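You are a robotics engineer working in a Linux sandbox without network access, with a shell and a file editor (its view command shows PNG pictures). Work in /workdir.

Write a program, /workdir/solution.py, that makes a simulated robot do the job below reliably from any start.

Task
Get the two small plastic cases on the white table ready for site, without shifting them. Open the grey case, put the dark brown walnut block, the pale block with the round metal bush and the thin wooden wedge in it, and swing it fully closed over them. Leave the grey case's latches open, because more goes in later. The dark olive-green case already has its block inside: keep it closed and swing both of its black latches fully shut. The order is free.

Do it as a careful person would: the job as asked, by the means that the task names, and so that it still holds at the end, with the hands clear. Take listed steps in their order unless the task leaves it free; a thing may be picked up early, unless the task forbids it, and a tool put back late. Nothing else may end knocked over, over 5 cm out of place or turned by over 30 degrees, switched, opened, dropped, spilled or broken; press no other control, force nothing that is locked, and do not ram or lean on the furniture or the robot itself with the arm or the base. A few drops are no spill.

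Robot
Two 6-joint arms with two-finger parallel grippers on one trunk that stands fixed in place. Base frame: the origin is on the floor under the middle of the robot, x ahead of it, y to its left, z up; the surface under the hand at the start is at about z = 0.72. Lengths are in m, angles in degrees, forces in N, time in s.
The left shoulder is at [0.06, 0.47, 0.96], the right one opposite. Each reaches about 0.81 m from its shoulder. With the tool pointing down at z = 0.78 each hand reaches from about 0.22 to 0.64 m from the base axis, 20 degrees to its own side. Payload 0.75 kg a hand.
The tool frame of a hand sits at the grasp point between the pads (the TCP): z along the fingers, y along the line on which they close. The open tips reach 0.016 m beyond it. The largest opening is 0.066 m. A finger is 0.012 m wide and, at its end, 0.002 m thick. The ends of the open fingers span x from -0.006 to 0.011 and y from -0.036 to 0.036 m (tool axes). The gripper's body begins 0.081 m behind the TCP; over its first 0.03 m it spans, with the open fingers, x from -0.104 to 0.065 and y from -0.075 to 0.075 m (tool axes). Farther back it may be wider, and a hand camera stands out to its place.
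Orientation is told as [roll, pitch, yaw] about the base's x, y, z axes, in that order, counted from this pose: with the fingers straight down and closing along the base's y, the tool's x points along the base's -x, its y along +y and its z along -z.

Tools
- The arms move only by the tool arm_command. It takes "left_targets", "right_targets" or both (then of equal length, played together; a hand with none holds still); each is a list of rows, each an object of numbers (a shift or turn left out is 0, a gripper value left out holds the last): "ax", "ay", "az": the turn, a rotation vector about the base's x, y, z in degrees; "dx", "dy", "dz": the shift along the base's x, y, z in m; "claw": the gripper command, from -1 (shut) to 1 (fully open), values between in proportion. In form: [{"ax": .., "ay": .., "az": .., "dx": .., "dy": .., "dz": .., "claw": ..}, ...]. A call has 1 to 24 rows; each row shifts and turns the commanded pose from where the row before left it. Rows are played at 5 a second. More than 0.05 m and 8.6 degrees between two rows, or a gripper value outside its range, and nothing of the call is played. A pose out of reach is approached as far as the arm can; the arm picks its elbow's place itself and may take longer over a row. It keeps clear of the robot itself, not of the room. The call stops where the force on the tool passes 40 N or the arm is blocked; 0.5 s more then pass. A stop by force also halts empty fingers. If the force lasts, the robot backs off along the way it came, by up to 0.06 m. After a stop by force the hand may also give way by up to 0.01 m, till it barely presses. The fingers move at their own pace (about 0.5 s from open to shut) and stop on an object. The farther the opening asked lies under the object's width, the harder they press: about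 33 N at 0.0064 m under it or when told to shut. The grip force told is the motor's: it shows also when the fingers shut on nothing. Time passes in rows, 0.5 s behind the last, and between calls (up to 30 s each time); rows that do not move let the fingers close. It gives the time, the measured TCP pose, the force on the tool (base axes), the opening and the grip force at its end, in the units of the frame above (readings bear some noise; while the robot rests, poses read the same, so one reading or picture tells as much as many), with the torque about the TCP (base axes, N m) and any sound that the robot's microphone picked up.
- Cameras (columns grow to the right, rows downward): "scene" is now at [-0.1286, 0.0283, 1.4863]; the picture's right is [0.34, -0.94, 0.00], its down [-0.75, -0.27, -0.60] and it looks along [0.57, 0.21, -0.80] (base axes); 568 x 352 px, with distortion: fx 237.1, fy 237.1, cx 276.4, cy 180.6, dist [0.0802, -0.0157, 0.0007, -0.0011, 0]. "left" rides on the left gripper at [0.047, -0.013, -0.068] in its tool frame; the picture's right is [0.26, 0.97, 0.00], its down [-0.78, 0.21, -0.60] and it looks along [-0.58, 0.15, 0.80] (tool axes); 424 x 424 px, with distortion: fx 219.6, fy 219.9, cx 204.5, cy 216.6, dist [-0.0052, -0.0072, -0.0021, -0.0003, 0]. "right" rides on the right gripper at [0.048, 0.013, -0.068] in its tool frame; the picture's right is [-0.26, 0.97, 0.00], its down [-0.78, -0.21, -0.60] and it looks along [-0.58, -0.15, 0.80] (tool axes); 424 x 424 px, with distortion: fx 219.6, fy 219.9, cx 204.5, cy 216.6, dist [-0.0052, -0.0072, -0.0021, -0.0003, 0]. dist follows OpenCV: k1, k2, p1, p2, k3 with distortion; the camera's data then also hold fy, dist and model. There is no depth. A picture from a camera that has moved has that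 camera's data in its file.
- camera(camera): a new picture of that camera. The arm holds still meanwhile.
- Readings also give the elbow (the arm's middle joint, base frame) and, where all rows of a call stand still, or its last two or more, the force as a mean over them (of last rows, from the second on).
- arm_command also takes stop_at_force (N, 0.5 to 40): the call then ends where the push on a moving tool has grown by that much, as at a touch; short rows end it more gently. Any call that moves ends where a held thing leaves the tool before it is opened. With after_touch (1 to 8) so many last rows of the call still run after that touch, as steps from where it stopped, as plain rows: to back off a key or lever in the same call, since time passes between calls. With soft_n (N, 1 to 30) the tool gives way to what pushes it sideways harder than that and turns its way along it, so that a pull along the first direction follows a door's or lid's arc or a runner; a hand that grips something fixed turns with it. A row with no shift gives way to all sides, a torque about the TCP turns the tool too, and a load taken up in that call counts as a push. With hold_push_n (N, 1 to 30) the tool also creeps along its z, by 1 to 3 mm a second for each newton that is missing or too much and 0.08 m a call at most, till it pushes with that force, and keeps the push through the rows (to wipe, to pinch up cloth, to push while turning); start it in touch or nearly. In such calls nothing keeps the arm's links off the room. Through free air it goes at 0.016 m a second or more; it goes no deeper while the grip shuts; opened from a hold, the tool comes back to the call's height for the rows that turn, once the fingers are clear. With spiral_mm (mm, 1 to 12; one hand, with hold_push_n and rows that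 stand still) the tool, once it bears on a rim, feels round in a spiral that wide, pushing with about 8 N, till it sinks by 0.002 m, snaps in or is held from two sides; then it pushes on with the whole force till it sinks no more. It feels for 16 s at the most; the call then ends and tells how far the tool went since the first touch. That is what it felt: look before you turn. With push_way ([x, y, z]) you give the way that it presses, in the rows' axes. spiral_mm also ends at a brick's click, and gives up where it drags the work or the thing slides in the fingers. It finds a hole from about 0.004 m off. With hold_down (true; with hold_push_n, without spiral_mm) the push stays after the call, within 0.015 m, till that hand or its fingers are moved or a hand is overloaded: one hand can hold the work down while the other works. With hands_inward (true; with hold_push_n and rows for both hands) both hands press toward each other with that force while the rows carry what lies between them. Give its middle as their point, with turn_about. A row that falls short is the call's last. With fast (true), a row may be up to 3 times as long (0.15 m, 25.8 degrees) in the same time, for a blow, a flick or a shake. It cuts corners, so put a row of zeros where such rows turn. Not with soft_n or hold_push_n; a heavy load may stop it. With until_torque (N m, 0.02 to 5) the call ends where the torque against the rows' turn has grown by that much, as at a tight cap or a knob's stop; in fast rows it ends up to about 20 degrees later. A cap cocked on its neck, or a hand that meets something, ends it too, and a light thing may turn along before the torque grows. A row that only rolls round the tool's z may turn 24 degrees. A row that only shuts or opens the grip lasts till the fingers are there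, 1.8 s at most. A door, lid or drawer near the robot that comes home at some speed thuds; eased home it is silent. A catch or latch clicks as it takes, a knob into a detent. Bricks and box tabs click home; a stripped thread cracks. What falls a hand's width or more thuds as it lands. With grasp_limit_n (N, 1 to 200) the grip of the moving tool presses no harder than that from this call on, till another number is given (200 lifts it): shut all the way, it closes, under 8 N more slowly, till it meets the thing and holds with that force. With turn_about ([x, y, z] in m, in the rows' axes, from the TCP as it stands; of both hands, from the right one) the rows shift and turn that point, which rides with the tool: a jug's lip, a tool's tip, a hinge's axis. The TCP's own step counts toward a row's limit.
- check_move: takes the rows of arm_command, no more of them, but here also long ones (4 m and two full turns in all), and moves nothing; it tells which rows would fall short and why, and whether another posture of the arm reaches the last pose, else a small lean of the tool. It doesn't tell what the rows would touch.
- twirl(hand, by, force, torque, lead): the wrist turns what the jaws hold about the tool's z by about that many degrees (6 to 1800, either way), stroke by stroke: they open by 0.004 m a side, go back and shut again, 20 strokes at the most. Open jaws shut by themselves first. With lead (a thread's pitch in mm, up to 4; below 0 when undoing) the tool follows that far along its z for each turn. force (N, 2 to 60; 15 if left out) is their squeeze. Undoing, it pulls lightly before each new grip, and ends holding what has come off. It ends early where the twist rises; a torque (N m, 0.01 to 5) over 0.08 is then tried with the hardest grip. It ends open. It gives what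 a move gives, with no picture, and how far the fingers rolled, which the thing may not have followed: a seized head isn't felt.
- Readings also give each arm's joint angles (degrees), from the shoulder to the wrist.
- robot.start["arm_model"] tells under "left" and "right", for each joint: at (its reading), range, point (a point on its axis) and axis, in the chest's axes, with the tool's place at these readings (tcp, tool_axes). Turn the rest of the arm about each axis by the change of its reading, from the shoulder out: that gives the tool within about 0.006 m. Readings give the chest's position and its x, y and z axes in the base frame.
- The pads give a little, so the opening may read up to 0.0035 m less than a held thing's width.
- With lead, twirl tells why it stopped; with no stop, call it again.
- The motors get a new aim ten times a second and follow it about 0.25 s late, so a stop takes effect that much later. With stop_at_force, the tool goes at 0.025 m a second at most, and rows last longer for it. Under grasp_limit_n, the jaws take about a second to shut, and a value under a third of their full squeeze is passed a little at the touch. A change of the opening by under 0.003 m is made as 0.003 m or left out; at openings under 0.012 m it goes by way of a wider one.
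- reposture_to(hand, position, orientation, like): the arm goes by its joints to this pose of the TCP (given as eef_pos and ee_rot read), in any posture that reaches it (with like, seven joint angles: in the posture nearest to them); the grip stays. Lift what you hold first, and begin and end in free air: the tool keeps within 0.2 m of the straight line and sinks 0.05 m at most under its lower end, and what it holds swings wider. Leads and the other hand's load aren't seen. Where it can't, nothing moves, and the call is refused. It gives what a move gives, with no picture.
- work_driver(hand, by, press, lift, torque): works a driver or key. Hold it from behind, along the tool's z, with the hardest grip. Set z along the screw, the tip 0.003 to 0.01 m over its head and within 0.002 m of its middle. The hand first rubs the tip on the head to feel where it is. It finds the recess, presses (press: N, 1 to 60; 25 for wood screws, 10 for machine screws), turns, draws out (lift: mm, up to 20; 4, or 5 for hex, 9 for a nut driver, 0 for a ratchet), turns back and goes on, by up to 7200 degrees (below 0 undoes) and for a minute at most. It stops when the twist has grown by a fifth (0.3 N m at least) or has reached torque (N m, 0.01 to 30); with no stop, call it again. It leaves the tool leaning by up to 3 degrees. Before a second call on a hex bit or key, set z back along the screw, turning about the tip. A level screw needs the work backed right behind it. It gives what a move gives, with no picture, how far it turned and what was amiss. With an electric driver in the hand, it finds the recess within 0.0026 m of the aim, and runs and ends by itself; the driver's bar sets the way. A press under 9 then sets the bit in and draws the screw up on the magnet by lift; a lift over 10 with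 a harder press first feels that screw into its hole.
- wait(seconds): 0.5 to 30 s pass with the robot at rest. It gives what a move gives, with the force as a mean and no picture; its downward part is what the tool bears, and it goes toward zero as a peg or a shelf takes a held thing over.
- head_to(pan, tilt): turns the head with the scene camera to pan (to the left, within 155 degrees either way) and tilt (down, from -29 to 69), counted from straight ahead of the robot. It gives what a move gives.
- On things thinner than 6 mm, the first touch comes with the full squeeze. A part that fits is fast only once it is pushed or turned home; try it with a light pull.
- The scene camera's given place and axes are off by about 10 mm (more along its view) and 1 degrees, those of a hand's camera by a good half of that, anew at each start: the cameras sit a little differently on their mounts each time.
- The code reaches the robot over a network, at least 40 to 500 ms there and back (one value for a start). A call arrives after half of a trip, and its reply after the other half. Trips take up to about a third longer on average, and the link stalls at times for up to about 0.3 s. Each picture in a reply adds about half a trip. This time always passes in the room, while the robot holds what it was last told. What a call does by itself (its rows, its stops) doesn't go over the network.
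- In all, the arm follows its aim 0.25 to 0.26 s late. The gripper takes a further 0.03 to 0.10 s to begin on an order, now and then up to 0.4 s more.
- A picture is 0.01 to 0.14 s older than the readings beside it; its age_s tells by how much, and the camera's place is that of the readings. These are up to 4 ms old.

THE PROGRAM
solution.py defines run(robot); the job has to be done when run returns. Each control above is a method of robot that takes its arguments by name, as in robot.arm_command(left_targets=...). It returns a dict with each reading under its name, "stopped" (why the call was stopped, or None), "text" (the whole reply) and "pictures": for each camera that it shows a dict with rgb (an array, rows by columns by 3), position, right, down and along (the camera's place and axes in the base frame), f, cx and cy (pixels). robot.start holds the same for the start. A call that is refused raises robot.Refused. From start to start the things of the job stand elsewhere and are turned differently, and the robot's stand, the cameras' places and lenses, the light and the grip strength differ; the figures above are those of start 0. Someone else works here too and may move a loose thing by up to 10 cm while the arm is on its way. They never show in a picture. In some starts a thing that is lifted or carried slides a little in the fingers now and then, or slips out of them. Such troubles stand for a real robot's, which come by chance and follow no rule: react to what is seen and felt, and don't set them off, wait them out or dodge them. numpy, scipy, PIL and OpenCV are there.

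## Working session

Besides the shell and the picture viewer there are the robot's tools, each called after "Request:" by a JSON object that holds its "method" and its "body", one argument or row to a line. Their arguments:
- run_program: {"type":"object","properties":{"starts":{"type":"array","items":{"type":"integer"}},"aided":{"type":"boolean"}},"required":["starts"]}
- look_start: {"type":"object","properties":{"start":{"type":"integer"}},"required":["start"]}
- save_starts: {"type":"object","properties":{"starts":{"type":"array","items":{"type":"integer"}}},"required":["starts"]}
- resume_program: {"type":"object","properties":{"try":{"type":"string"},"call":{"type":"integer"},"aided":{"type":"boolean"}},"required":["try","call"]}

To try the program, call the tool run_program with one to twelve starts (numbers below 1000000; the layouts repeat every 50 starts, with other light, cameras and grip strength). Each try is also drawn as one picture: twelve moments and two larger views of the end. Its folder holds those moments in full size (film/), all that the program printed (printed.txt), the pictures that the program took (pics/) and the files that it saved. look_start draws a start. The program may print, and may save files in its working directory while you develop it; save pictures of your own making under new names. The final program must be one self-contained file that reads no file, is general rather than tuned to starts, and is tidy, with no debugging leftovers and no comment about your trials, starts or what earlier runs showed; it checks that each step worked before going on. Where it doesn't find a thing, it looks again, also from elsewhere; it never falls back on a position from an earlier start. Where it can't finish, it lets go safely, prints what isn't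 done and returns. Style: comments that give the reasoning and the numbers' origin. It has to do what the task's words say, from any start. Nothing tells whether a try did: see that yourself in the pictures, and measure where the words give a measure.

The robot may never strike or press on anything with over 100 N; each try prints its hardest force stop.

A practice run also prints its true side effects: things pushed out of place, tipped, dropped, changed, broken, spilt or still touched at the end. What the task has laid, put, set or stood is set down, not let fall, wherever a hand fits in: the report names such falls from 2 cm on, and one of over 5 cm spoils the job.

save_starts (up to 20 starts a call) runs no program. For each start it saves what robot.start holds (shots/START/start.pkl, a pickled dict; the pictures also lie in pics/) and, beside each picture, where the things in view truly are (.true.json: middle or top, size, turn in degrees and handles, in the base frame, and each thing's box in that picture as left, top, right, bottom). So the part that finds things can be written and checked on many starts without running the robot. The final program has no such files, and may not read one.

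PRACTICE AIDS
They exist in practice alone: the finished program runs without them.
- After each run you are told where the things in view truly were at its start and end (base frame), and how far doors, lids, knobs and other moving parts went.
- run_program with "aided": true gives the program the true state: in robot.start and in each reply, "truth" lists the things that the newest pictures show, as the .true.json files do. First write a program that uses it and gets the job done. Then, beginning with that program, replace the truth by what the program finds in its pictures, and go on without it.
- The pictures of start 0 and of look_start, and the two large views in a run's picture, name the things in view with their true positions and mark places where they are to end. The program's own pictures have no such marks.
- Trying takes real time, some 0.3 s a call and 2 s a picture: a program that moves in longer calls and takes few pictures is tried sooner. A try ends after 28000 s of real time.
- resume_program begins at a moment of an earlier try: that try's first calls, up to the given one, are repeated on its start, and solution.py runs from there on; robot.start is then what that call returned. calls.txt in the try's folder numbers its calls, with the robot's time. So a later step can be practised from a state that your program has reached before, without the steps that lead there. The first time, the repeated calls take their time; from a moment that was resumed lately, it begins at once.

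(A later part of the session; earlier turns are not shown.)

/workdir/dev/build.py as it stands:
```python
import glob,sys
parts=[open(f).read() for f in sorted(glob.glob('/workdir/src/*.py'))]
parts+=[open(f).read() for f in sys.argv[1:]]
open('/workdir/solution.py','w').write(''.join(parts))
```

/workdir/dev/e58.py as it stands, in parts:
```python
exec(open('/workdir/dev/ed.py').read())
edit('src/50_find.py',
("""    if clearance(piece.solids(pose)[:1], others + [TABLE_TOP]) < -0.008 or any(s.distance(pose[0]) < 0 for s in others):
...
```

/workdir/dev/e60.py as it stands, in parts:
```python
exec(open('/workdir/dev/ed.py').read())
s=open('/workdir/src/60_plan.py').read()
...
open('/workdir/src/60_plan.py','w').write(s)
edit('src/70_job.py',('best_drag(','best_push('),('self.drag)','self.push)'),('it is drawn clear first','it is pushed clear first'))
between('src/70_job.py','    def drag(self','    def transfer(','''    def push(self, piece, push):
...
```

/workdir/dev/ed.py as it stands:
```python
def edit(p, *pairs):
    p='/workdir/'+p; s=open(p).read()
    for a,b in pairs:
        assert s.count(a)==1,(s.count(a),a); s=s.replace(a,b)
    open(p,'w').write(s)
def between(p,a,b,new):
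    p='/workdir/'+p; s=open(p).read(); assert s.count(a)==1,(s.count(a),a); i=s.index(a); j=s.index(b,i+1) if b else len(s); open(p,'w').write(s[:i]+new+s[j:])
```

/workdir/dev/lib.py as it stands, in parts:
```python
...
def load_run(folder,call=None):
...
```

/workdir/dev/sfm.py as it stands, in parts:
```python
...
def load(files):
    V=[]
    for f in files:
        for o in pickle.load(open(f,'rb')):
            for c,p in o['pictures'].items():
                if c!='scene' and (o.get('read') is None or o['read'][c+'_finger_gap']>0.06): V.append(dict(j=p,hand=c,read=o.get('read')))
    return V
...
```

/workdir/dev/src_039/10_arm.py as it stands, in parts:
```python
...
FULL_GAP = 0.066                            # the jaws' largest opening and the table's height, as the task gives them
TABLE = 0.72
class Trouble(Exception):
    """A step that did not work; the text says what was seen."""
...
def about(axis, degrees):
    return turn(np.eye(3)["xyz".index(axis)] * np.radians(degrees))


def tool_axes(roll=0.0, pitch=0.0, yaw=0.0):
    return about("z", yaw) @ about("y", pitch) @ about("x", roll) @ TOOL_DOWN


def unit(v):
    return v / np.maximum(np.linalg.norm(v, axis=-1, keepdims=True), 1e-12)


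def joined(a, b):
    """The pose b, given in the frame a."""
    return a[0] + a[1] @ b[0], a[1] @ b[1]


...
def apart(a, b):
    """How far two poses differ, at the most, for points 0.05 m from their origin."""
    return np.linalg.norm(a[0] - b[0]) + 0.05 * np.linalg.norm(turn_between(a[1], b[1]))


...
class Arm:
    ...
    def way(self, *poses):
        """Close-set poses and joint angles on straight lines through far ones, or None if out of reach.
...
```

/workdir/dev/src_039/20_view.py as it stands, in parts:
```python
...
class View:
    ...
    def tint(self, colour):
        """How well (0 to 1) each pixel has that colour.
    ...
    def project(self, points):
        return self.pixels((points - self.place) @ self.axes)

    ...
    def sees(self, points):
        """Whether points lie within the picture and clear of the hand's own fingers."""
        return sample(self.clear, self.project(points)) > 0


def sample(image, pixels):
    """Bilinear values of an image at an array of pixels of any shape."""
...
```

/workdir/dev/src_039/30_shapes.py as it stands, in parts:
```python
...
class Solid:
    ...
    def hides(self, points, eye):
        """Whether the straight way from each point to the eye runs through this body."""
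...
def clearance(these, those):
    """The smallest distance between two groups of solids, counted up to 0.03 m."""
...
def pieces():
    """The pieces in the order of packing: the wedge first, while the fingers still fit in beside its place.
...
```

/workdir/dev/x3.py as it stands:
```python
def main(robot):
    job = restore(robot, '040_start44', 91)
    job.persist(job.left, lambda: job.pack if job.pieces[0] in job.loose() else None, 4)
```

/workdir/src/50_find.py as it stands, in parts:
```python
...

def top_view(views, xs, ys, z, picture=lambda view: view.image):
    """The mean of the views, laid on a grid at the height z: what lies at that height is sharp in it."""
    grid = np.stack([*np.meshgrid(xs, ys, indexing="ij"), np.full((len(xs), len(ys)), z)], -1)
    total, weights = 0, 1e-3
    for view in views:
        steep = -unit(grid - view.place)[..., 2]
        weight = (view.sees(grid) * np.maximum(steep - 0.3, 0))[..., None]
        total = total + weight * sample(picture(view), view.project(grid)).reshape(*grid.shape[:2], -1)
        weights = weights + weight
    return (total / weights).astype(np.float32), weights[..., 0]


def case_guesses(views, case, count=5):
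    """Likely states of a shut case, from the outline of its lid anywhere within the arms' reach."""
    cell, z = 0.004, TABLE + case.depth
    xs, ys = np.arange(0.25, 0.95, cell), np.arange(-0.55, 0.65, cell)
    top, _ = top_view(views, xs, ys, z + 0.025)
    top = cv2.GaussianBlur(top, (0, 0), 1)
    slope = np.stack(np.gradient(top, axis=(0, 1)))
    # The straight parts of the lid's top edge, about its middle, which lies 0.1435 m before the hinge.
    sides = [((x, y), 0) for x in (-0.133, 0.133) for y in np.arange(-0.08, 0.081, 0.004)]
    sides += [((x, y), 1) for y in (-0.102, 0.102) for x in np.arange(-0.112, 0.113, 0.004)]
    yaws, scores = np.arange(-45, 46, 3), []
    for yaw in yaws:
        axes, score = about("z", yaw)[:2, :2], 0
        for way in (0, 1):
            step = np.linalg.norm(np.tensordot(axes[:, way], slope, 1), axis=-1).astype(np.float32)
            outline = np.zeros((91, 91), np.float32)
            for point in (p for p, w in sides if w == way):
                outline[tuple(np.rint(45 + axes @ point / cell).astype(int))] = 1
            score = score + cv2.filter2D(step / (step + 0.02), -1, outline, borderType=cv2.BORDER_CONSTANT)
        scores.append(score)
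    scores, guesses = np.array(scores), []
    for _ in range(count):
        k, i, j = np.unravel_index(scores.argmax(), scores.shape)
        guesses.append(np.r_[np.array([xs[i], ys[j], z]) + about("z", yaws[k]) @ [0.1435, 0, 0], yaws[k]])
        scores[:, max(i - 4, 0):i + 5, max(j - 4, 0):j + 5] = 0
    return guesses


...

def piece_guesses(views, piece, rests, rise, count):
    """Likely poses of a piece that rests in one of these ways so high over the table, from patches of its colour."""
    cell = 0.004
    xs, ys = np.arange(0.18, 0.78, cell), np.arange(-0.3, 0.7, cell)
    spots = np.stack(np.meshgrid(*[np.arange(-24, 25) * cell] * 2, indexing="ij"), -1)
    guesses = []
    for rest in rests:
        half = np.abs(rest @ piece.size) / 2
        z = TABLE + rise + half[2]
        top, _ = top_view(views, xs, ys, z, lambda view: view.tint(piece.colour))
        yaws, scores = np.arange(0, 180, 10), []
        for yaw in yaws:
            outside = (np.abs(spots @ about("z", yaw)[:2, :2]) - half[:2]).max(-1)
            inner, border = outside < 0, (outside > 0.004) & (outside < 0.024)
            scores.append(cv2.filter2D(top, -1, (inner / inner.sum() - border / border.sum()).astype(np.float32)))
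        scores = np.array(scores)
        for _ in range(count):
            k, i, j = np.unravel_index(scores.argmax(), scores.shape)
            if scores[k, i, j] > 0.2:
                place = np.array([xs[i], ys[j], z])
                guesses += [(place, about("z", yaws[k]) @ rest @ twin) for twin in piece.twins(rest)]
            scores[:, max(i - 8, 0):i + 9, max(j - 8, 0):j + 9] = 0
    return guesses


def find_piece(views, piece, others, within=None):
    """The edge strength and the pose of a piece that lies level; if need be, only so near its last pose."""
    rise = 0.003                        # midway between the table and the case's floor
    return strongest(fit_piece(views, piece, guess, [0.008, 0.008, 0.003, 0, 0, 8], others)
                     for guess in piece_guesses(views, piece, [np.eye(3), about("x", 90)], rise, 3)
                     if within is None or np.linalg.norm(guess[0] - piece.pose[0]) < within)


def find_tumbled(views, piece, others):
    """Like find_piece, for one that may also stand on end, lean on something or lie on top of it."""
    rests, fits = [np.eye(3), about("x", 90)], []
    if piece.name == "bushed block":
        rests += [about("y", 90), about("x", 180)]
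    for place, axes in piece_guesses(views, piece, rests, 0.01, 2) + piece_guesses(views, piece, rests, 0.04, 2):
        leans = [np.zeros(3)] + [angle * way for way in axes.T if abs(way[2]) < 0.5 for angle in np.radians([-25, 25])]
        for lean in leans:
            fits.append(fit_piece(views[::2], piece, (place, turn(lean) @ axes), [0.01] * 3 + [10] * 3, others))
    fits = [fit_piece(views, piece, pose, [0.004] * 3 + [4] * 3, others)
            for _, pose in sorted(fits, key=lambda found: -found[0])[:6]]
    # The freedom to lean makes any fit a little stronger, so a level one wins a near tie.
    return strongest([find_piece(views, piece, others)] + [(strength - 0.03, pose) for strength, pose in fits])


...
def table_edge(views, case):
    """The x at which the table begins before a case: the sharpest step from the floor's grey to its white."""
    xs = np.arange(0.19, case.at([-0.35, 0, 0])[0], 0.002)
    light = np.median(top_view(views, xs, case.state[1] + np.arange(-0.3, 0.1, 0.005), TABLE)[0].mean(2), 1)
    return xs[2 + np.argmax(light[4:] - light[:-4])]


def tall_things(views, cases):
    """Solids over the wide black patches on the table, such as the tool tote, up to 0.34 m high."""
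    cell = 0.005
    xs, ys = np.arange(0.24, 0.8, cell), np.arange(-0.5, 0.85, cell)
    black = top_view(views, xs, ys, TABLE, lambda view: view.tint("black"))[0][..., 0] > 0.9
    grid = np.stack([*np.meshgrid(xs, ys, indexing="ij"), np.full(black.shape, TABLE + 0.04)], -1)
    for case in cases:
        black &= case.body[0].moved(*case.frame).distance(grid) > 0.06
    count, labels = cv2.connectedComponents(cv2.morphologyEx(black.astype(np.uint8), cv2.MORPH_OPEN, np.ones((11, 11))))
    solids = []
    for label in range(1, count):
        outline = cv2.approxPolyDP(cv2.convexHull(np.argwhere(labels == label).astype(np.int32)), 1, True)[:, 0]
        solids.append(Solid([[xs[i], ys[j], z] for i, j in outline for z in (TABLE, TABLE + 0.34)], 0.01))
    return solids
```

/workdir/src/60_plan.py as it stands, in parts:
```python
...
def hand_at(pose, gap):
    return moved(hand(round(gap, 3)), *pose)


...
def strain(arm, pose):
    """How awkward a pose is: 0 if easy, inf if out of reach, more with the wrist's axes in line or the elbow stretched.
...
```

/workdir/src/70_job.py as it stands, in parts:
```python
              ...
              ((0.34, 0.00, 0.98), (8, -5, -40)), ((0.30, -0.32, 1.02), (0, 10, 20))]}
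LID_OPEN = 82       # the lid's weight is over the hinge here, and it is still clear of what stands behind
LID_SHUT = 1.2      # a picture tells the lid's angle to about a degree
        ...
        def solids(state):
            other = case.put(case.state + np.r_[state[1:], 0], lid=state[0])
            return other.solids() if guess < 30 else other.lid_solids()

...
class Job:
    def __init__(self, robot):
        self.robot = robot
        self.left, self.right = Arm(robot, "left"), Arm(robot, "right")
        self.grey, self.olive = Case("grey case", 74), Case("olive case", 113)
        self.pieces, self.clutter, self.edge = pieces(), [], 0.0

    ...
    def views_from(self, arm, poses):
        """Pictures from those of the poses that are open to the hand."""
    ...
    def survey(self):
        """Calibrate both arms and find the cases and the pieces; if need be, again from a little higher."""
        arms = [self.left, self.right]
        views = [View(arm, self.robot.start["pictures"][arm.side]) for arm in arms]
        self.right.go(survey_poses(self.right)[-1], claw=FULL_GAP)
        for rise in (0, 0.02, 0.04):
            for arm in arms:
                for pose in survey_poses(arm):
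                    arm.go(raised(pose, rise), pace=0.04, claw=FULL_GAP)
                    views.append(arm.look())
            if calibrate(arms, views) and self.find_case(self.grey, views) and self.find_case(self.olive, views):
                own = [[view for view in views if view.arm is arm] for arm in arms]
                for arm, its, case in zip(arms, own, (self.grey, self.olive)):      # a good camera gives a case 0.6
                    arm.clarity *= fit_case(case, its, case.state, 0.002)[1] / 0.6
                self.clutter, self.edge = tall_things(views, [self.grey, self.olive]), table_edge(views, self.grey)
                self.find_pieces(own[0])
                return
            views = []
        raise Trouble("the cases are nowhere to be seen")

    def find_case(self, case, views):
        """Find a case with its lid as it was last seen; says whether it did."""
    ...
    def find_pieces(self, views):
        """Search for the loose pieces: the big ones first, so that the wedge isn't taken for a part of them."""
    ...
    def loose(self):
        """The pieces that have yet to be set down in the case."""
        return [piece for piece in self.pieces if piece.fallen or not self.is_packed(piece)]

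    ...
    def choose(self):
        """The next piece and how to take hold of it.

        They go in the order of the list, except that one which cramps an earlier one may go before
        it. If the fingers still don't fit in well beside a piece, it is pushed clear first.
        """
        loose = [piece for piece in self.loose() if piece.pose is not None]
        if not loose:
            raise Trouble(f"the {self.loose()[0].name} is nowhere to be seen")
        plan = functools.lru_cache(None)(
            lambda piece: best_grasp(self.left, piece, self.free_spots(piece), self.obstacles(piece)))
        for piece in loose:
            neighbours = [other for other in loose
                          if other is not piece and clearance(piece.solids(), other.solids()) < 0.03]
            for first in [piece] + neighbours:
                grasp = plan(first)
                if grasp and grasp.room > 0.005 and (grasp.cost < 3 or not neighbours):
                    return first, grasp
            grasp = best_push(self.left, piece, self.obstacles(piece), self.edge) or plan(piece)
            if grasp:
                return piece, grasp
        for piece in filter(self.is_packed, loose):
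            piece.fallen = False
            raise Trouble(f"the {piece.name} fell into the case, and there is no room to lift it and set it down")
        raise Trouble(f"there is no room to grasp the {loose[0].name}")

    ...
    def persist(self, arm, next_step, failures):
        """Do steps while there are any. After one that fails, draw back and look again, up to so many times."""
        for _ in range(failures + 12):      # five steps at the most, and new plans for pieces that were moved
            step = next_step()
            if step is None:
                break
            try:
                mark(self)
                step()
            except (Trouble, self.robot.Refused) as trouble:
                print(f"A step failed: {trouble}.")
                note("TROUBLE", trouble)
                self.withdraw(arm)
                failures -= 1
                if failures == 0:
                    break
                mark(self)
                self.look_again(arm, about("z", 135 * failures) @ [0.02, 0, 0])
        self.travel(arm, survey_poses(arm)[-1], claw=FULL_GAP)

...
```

```bash
cd /workdir && python3 dev/build.py dev/spy.py dev/x3.py && grep -n "mark" runs/040_start44/notes.txt | head; grep -n "c9[0-9]\]" runs/040_start44/notes.txt | cut -c1-200 | head
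```

```text
7:[48 c35] mark pull  l -0.0 | hinge l -0.0 | pull c [569 205 757] -90.0 0
11:[96 c52] mark hinge l -0.0 | hingec [579 -90 776] -90.0 0 | pull  l -0.0 | pull c [569 205 757] -90.0 0
15:[128 c70] mark hinge l -0.0 | hingec [579 -90 776] -90.0 0 | pull  l -0.0 | pull c [569 205 757] -90.0 0
18:[170 c91] mark pull  l 80.5 | pull c [569 205 758] -90.0 1 | hinge l -0.0
33:[202 c106] mark pull c [569 205 758] -90.0 1 | pull  l 80.5 | hinge l -0.0 | hingec [579 -90 776] -90.0 0
39:[238 c124] mark hinge l -0.0 | pull c [569 203 758] -89.0 0
57:[303 c153] mark pull c [568 203 757] -89.0 0 | pull  l 82.4 | hinge l -0.0 | hingec [579 -90 776] -90.0 0
73:[354 c178] mark pull c [568 203 757] -89.0 0 | pull  l 82.3 | hinge l -0.0 | hingec [579 -90 776] -90.0 0
75:[356 c179] mark pull c [568 203 757] -89.0 0 | pull  l 82.3 | hinge l -0.0 | hingec [579 -90 776] -90.0 0
79:[398 c198] mark hinge l -0.0 | pull c [568 203 757] -89.0 0
17:[170 c91] lid [82.5  0.   0.1 -3.1] 0.51
18:[170 c91] mark pull  l 80.5 | pull c [569 205 758] -90.0 1 | hinge l -0.0
19:[170 c91] pack bushed block cost 2.4 room 9 hold [-28.   0.  16.] shift [-8.  0.  4.]
20:[179 c95] near bushed block [352.4 253.1 737.8] yaw 90.1 tilt 0.0 0.41 TRUE bushelock [355 250 741] 90.0 1 | brassbush 0.0
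21:[179 c95] near wedge [360.7 118.9 724.8] yaw -92.0 tilt 0.0 0.54 TRUE oak wedge [362 119 729] -92.0 0
22:[179 c95] near walnut block None 0.0 TRUE roughlock [390 405 740] 151.0 0
23:[182 c97] near bushed block [352.5 252.6 738.6] yaw 90.1 tilt 0.0 0.36 TRUE bushelock [355 250 741] 90.0 1 | brassbush 0.0
24:[182 c97] near wedge [360.  119.2 725.8] yaw -92.4 tilt 0.0 0.53 TRUE oak wedge [362 119 729] -92.0 0
25:[182 c97] near walnut block None 0.0 TRUE roughlock [390 405 740] 151.0 0
26:[187 c99]    feel [-1.3  1.2  0.6] [ 3.  -2.2  6.6]
```

Request:
{"method": "resume_program", "body": {
  "try": "040_start44",
  "call": 91,
  "aided": true
}}

```text
start 44: the program ran to its end; ended at 270 s after 51 calls; force stops 0; side effects: jig case lid was changed; picture: runs/044_start44/film.png
truly, at the start (base frame, m): rough walnut block middle [0.39, 0.405, 0.74], turned 151.0 degrees; bushed block middle [0.355, 0.25, 0.741], turned 90.0 degrees; left latch middle [0.424, -0.02, 0.804], turned to 70.0 degrees (shut 0.0, open 70.0); right latch middle [0.424, -0.161, 0.804], turned to 70.0 degrees (shut 0.0, open 70.0); oak wedge middle [0.362, 0.119, 0.729], turned -92.0 degrees; brass bush middle [0.354, 0.25, 0.765], slid to 0.0 (shut 0.0, open 0.016); right latch middle [0.415, 0.133, 0.765], turned to 70.0 degrees (shut 0.0, open 70.0); left latch middle [0.414, 0.274, 0.765], turned to 70.0 degrees (shut 0.0, open 70.0); hinge jig case lid middle [0.598, -0.09, 0.854], turned to -0.0 degrees (shut 0.0, open 105.0); pull jig case lid middle [0.587, 0.205, 0.815], turned to -0.0 degrees (shut 0.0, open 105.0); shop rag middle [0.518, 0.151, 0.721], its own corners [[0.664, 0.04, 0.721], [0.622, 0.295, 0.721], [0.382, 0.26, 0.721], [0.423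, 0.004, 0.721]], 100% lying open; nut driver middle [0.385, 0.579, 0.853], turned 90.0 degrees
truly, at the end (base frame, m): rough walnut block middle [0.39, 0.405, 0.74], turned 151.0 degrees; pull jig case inside top [0.59, 0.205, 0.727], turned -90.0 degrees; bushed block middle [0.355, 0.25, 0.741], turned 90.0 degrees; left latch middle [0.451, -0.02, 0.825], turned to 0.1 degrees (shut 0.0, open 70.0); right latch middle [0.451, -0.161, 0.824], turned to 0.0 degrees (shut 0.0, open 70.0); oak wedge middle [0.574, 0.171, 0.736], turned -179.0 degrees; nut driver middle [0.385, 0.579, 0.853], turned 90.0 degrees; brass bush middle [0.354, 0.25, 0.765], slid to 0.0 (shut 0.0, open 0.016); left latch middle [0.414, 0.274, 0.767], turned to 70.0 degrees (shut 0.0, open 70.0); right latch middle [0.415, 0.133, 0.767], turned to 70.0 degrees (shut 0.0, open 70.0); hinge jig case lid middle [0.598, -0.09, 0.854], turned to -0.0 degrees (shut 0.0, open 105.0); pull jig case middle [0.57, 0.205, 0.758], turned -90.0 degrees; shop rag middle [0.518, 0.151, 0.721], its own corners [[0.664, 0.04, 0.721], [0.622, 0.295, 0.721], [0.382, 0.26, 0.721], [0.423, 0.004, 0.721]], 100% lying open; tool tote middle [0.449, 0.711, 0.888], turned 90.0 degrees
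truly, parts that move: left latch turns from 0 (shut) to 70 (open) degrees: 70 at the start, 0.1 to 70 on the way, 0.1 at the end; right latch turns from 0 (shut) to 70 (open) degrees: 70 at the start, 0 to 70 on the way, 0 at the end; brass bush slides from 0 (shut) to 16 (open) mm: 0 at the start, 0 to 0 on the way, 0 at the end; right latch turns from 0 (shut) to 70 (open) degrees: 70 at the start, 70 to 70 on the way, 70 at the end; left latch turns from 0 (shut) to 70 (open) degrees: 70 at the start, 70 to 70 on the way, 70 at the end; hinge jig case lid turns from 0 (shut) to 105 (open) degrees: -0 at the start, -0 to -0 on the way, -0 at the end; pull jig case lid turns from 0 (shut) to 105 (open) degrees: -0 at the start, -0 to 80.7 on the way, 80.7 at the end; right latch turns from 0 (shut) to 70 (open) degrees: 70 at the start, 70 to 70 on the way, 70 at the end
cpu 7
```

```bash
cd /workdir && cut -c1-220 runs/044_start44/notes.txt
```

```text
[0 c91] mark 
[0 c91] pack wedge cost 1.7 room 7 hold [-58.   2.  10.] shift [ -4. -45.   0.]
[184 c96] near wedge [361.5 121.3 726.4] yaw -92.5 tilt 0.0 0.59 TRUE oak wedge [362 119 729] -92.0 0
[184 c96] near bushed block [354.9 254.4 735.8] yaw 90.3 tilt 0.0 0.33 TRUE bushelock [355 250 741] 90.0 1 | brassbush 0.0
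[184 c96] near walnut block [389.3 409.7 738.3] yaw 151.7 tilt 0.0 0.52 TRUE roughlock [390 405 740] 151.0 0
[187 c98] near wedge [361.7 121.2 726.5] yaw -92.6 tilt 0.0 0.57 TRUE oak wedge [362 119 729] -92.0 0
[187 c98] near bushed block [354.4 254.7 737.7] yaw 90.2 tilt 0.0 0.32 TRUE bushelock [355 250 741] 90.0 1 | brassbush 0.0
[187 c98] near walnut block None 0.0 TRUE roughlock [390 405 740] 151.0 0
[195 c103]    feel [-0.5  2.2  0.1] [-7.5  6.9  6.6]
[196 c104]    feel [-0.9  1.6  0.3] [-9.8 10.1 13. ]
[198 c105]    feel [2.7 4.8 0.3] [-8.5 13.1  7.9]
[200 c106]    feel [3.5 4.4 0.3] [-6.6 18.3 16. ]
[202 c107]    feel [ 0.8 -0.   0.3] [-5.6 18.2 15. ]
[204 c108]    feel [1.1 2.2 0.2] [-8.1 21.  19.7]
[208 c111]    push [365.   75.9 727. ] yaw -82.9 tilt 0.0 0.59 wanted [358.  76. 727.] TRUE oak wedge [366  73 729] -83.0 0
[208 c111] mark pull c [569 205 758] -90.0 1 | hingec [579 -90 776] -90.0 0 | hinge l -0.0 | pull  l 80.5
[208 c111] pack wedge cost 0.5 room 15 hold [3. 0. 9.] shift [0. 0. 4.]
[220 c116] near wedge [363.5  76.  726.2] yaw -83.1 tilt 0.0 0.53 TRUE oak wedge [366  73 729] -83.0 0
[220 c116] near bushed block None 0.0 TRUE bushelock [355 250 741] 90.0 1 | brassbush 0.0
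[220 c116] near walnut block None 0.0 TRUE roughlock [390 405 740] 151.0 0
[223 c118] near wedge [363.5  76.  726.4] yaw -83.2 tilt 0.0 0.54 TRUE oak wedge [366  73 729] -83.0 0
[223 c118] near bushed block [354.5 152.9 738. ] yaw 89.8 tilt 0.0 0.0 TRUE bushelock [355 250 741] 90.0 1 | brassbush 0.0
[223 c118] near walnut block None 0.0 TRUE roughlock [390 405 740] 151.0 0
[232 c124]    feel [-1.4  2.2 -1.2] [ 1.7 -2.5  5.2]
[234 c125]    feel [-0.5  1.3 -0.3] [-8.4  9.   7. ]
[236 c126] gap 0.0291
[238 c128] in hand [ 0.3  0.2 -1.4  0.5] 0.57 0.57 gap 0.0291 [365.   71.9 823.1] yaw -83.2 tilt 0.2 TRUE oak wedge [367  70 824] -83.0 1
[246 c131] in hand [  3.2  -0.1   4.5 -19.4] 0.63 0.43 gap 0.0291 [566.6 175.7 818.8] yaw -179.3 tilt 20.3 TRUE oak wedge [569 172 820] -179.0 21
[251 c133]    feel [-1.6  0.1  0.4] [ 2.4 -1.7  5. ]
[252 c134]    feel [-0.2  1.6  0.6] [-12.6   8.1   5. ]
[254 c135]    feel [-0.4  1.2 -0.5] [-12.    9.    6.1]
[256 c136]    feel [ 1.5 -0.4  4.1] [-12.2   8.3   9.6]
[261 c140] set [570.8 174.3 734.5] yaw -179.7 tilt 0.0 [0.1 0.6 3.5] 0.68 TRUE oak wedge [574 171 736] -179.0 0
```

```bash
cd /workdir/dev && cat > t60.py <<'EOF'
from lib import *
runs=sorted(glob.glob('/workdir/runs/03[68]_start*'))
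J=[]
for r in runs:
    try: job,V=load_run(os.path.basename(r))
    except Exception as e: print(r,e); continue
    job.grey.lid=82; J.append(job)
print(np.array([j.grey.state for j in J]).min(0),np.array([j.grey.state for j in J]).max(0), np.degrees(J[0].left.limits))
for P,A in [((-0.2,0.05,0.10),(0,0,-70)),((-0.2,0.05,0.10),(0,0,-90)),((-0.2,0.04,0.12),(0,0,-110)),((-0.2,-0.05,0.10),(0,0,70)),((-0.2,-0.04,0.10),(0,0,90)),((-0.2,-0.04,0.12),(0,0,110)),((-0.2,0,0.09),(0,10,0)),((-0.22,0,0.10),(0,0,170)),((-0.22,0,0.10),(0,0,-150)),((-0.22,0,0.10),(0,-15,-150)),((-0.22,0,0.10),(0,-15,150))]:
    o=[]
    for j in J:
        pose=joined(j.grey.frame,(np.array(P),tool_axes(*A)))
        o.append((strain(j.left,pose),clearance(hand_at(pose,FULL_GAP),j.grey.solids())))
    o=np.array(o); print(P,A,o[:,0].max().round(2),np.median(o[:,0]).round(2),o[:,1].min().round(3))
EOF
python3 t60.py
```

```text
[ 0.6771079   0.15241553  0.78876693 -0.3469075 ] [0.73415889 0.26083659 0.79759002 0.97423401] [[-175.  175.]
 [-104.   70.]
 [   2.  178.]
 [-175.  175.]
 [-105.  126.]
 [-175.  175.]]
(-0.2, 0.05, 0.1) (0, 0, -70) 0.52 0.0 0.03
(-0.2, 0.05, 0.1) (0, 0, -90) 0.52 0.0 0.03
(-0.2, 0.04, 0.12) (0, 0, -110) 0.97 0.0 0.03
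(-0.2, -0.05, 0.1) (0, 0, 70) inf 0.14 0.03
(-0.2, -0.04, 0.1) (0, 0, 90) inf 0.06 0.03
(-0.2, -0.04, 0.12) (0, 0, 110) inf 0.13 0.03
(-0.2, 0, 0.09) (0, 10, 0) inf 0.11 0.024
(-0.22, 0, 0.1) (0, 0, 170) 0.96 0.0 0.03
(-0.22, 0, 0.1) (0, 0, -150) 0.96 0.0 0.03
(-0.22, 0, 0.1) (0, -15, -150) 2.94 0.0 0.03
(-0.22, 0, 0.1) (0, -15, 150) inf inf 0.03
```

```bash
cd /workdir && cat > dev/e61.py <<'EOF'
exec(open('/workdir/dev/ed.py').read())
between('src/50_find.py','def top_view(','def case_guesses','''def top_view(views, xs, ys, z, picture=lambda view: view.image, others=()):
    """The mean of the views, laid on a grid at the height z: what lies at that height is sharp in it.

    A view doesn't count where one of the others is in its way.
    """
    grid = np.stack([*np.meshgrid(xs, ys, indexing="ij"), np.full((len(xs), len(ys)), z)], -1)
    values = [sample(picture(view), view.project(grid)).reshape(*grid.shape[:2], -1) for view in views]
    total, weights, lit = 0, 1e-3, np.max(values, axis=(0, 3)) > 0.5
    for view, value in zip(views, values):
        shown, steep = view.sees(grid), -unit(grid - view.place)[..., 2]
        for solid in others:
            shown[lit & shown] = ~solid.hides(grid[lit & shown], view.place)
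        weight = (shown * np.maximum(steep - 0.3, 0))[..., None]
        total, weights = total + weight * value, weights + weight
    return (total / weights).astype(np.float32)


''')
edit('src/50_find.py',
('top, _ = top_view(views, xs, ys, z + 0.025)\n    top = cv2.GaussianBlur(top, (0, 0), 1)','top = cv2.GaussianBlur(top_view(views, xs, ys, z + 0.025), (0, 0), 1)'),
('top, _ = top_view(views, xs, ys, z, lambda view: view.tint(piece.colour))','top = top_view(views, xs, ys, z, lambda view: view.tint(piece.colour), others)'),
('def piece_guesses(views, piece, rests, rise, count):','def piece_guesses(views, piece, others, rests, rise, count):'),
('piece_guesses(views, piece, [np.eye(3), about("x", 90)], rise, 3)','piece_guesses(views, piece, others, [np.eye(3), about("x", 90)], rise, 3)'),
('    for place, axes in piece_guesses(views, piece, rests, 0.01, 2) + piece_guesses(views, piece, rests, 0.04, 2):','    for place, axes in (guess for rise in (0.01, 0.04) for guess in piece_guesses(views, piece, others, rests, rise, 2)):'),
('0.005), TABLE)[0].mean(2), 1)','0.005), TABLE).mean(2), 1)'),
('lambda view: view.tint("black"))[0][..., 0]','lambda view: view.tint("black"))[..., 0]'),
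)
edit('src/70_job.py',
('LID_OPEN = 82 ','''# The same in the open grey case's frame, for looking at the foot of its walls.
INSIDE_VIEWS = [((-0.20, -0.04, 0.10), (0, 0, 80)), ((-0.20, 0.05, 0.10), (0, 0, -80)), ((-0.22, 0, 0.10), (0, 0, -150))]
LID_OPEN = 82 '''),
('''        self.find_case(self.grey, views)
        self.find_pieces(views)
''','''        self.find_case(self.grey, views)
        if self.grey.lid > 75:
            views += self.views_from(arm, [joined(self.grey.frame, (place + shift / 2, tool_axes(*angles)))
                                           for place, angles in INSIDE_VIEWS])
        self.find_pieces(views)
'''),
('''        loose = [piece for piece in self.loose() if piece.pose is not None]
        if not loose:
            raise Trouble(f"the {self.loose()[0].name} is nowhere to be seen")
''','''        loose = [piece for piece in self.loose() if piece.pose is not None]
        for piece in self.loose():      # nothing is set down on a piece that may lie in the case unseen
            if piece.pose is None and (not loose or self.searches < 2):
                self.searches += 1
                raise Trouble(f"the {piece.name} is nowhere to be seen")
'''),
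('self.pieces, self.clutter, self.edge = pieces(), [], 0.0','self.pieces, self.clutter, self.edge, self.searches = pieces(), [], 0.0, 0'),
('range(failures + 12):      # five steps at the most, and new plans for pieces that were moved','range(failures + 16):      # five steps, besides pushes and new plans for pieces that were moved'),
)
EOF
python3 dev/e61.py; grep -n "top_view" src/*.py | cut -c1-150; ls dev/t4*.py | xargs grep -l find_tumbled; sed -n 1,40p dev/t50.py
```

```text
src/50_find.py:89:def top_view(views, xs, ys, z, picture=lambda view: view.image, others=()):
src/50_find.py:110:    top = cv2.GaussianBlur(top_view(views, xs, ys, z + 0.025), (0, 0), 1)
src/50_find.py:161:        top = top_view(views, xs, ys, z, lambda view: view.tint(piece.colour), others)
src/50_find.py:217:    light = np.median(top_view(views, xs, case.state[1] + np.arange(-0.3, 0.1, 0.005), TABLE).mean(2), 1)
src/50_find.py:225:    black = top_view(views, xs, ys, TABLE, lambda view: view.tint("black"))[..., 0] > 0.9
dev/t41.py
dev/t43.py
import glob,re,numpy as np
for f in sorted(glob.glob('/workdir/runs/*/notes.txt')):
    L=open(f).read().split('\n'); case=None
    for i,l in enumerate(L):
        m=re.search(r'grey case \[([^\]]*)\]',l)
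        if m and 'refit' not in l: case=np.array(m.group(1).split(),float)
        if 'DROP' in l and case is not None:
            name=l.split('DROP ')[1].split()[0]; ph=re.search(r' (\d\.\d+) \[',l).group(1)
            t=None
            for k in L[i+1:i+14]:
                if re.match(r'\[\d+ c\d+\] '+name,k) and 'TRUE' in k: t=k.split('TRUE')[1]; break
            m=re.search(r'\[([^\]]*)\] (\S+) (\S+)',t or l.split('TRUE')[1])
            nxt=next((k.split('] ',1)[1][:60] for k in L[i+3:] if 'pack '+name in k or 'TROUBLE' in k and 'left the tool' not in k),'')
            print(f.split('/')[-2],name,ph,(np.array(m.group(1).split(),float)-case[:3]*1000).round().astype(int) if m else None,m and m.group(2),m and m.group(3),'|',nxt)
```

```bash
cd /workdir/dev && cat > t61.py <<'EOF'
from lib import *
from multiprocessing import Pool
def note(*a): pass
def truth_of(p): return ''
def one(r):
    f=os.path.basename(r)
    try: states=pickle.load(open(r+'/log.pkl','rb'))[1]
    except Exception: return None
    if not states or min(states)>60: return None
    c=min(states); job,V=load_run(f,c)
    if any(p.pose is None for p in job.pieces): return f,'none before'
    old=[p.pose for p in job.pieces]
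    views=[v for k,v in V.items() if (k=='left' or isinstance(k,int) and k<=c) and v.arm is job.left]
    t=time.process_time(); job.find_pieces(views)
    return f,[None if p.pose is None else round(1000*min(apart(p.pose,o),apart((p.pose[0],p.pose[1]@about('z',180)),o) if p.name!='wedge' else 9),1) for p,o in zip(job.pieces,old)],round(time.process_time()-t,1)
runs=sorted(glob.glob('/workdir/runs/03[2-8]_start*'))+sorted(glob.glob('/workdir/runs/040_start*'))
with Pool(os.cpu_count()) as P: R=[r for r in P.map(one,runs) if r]
print(len(R),os.cpu_count()); print([r for r in R if isinstance(r[1],str) or any(x is None or x>1.5 for x in r[1])]); print(R[:3])
EOF
OMP_NUM_THREADS=1 python3 t61.py
```

```text
multiprocessing.pool.RemoteTraceback: 
"""
Traceback (most recent call last):
  File "/workdir/dev/t61.py", line 14, in one
    t=time.process_time(); job.find_pieces(views)
                           ~~~~~~~~~~~~~~~^^^^^^^
  File "/workdir/src/70_job.py", line 175, in find_pieces
    note(piece.name, pose, round(strength, 2), truth_of(piece))
                                               ^^^^^^^^
NameError: name 'truth_of' is not defined
"""

The above exception was the direct cause of the following exception:

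Traceback (most recent call last):
  File "/workdir/dev/t61.py", line 17, in <module>
    with Pool(os.cpu_count()) as P: R=[r for r in P.map(one,runs) if r]
                                                  ~~~~~^^^^^^^^^^
NameError: name 'truth_of' is not defined
```

```bash
cd /workdir/dev && echo "def truth_of(p): return ''" >> lib.py && sed -i 's/^def note(\*a): pass/import lib; lib.note=lambda *a: None/' t61.py && OMP_NUM_THREADS=1 python3 t61.py
```

```text
31 2
[]
[('032_start21', [np.float64(0.0), np.float64(0.0), np.float64(0.0)], 3.5), ('032_start24', [np.float64(0.0), np.float64(0.0), np.float64(0.0)], 3.6), ('032_start25', [np.float64(0.0), np.float64(0.0), np.float64(0.0)], 3.6)]
```

```bash
cd /workdir && python3 dev/build.py dev/spy.py dev/drop.py && cat dev/digest.py
```

```text
"""Short digest of a run's notes: python3 dev/digest.py 023"""
import sys,glob,re,numpy as np
for d in sorted(glob.glob(f'/workdir/runs/{sys.argv[1]}_start*'),key=lambda d:int(d.split('start')[1])):
    L=open(d+'/notes.txt').read().split('\n'); print('==',d.split('/')[-1]); out=[]; cur=None; feel=[]; low={}
    for l in L:
        m=re.match(r'\[(\d+) (c\d+)\] +(.*)',l)
        if not m:
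            if l: print('  ',l[:160])
            continue
        t,c,r=m.groups(); f=lambda x:[float(v) for v in re.findall(r'-?\d+\.?\d*',x)]
        if r.startswith('calib'): out.append('cal %.2f'%f(r)[0])
        elif r.startswith(('grey case','olive case')): out.append('%.2f'%f(r)[-1])
        elif r.startswith('refit'): v=f(r); out.append('rf %.0f/%.2f'%(np.linalg.norm(v[:3]),v[-1]))
        elif r.startswith('latch'): out.append('L%d'%f(r)[1])
        elif r.startswith('lid'): v=f(r); out.append('lid %.1f/%.2f'%(v[0],v[-1]))
        elif r.startswith('pack'): cur=r.split()[1]; v=f(r); out.append('\n   %s %s c%.0f r%.0f s%.0f'%(c,cur,v[0],v[1],np.hypot(*v[-3:-1])))
        elif r.startswith(('near','in hand','set','walnut','bushed','wedge')):
            if r.startswith('near') and r.split()[1]!=cur: continue
            a,b=r.split('TRUE'); p=re.findall(r'\[([^\]]*)\] yaw',a); q=re.findall(r'\[([^\]]*)\]',b)
            e='%.0f'%np.linalg.norm(np.array(f(p[0]))-f(q[0])) if p and q else '?'
            if r.startswith('in hand'): v=f(a); out.append('h%.2f e%s'%(v[4],e)+(' SLID%s'%v[:4] if max(np.abs(v[:4]))>4 else ''))
            else: out.append('%s%.2f e%s'%(r[0],f(a)[-1],e))
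        elif r.startswith('DROP'): out.append('\n   '+re.sub(r' +',' ',r)[:120])
        elif r.startswith('feel'):
            v=f(r)
            if max(np.abs(v[:3]))>4.2: out.append('feel%s'%v[:3])
        elif r.startswith('pinch'): out.append(r)
        elif r.startswith('pull'): v=f(r); out.append('%.0f:%.0f'%(v[0]*1000,v[3]))
        elif r.startswith(('mark','gap','HEARD click')): pass
        else: out.append('\n   !! %s %s'%(c,r[:150]))
    print('  ',' '.join(out))
```

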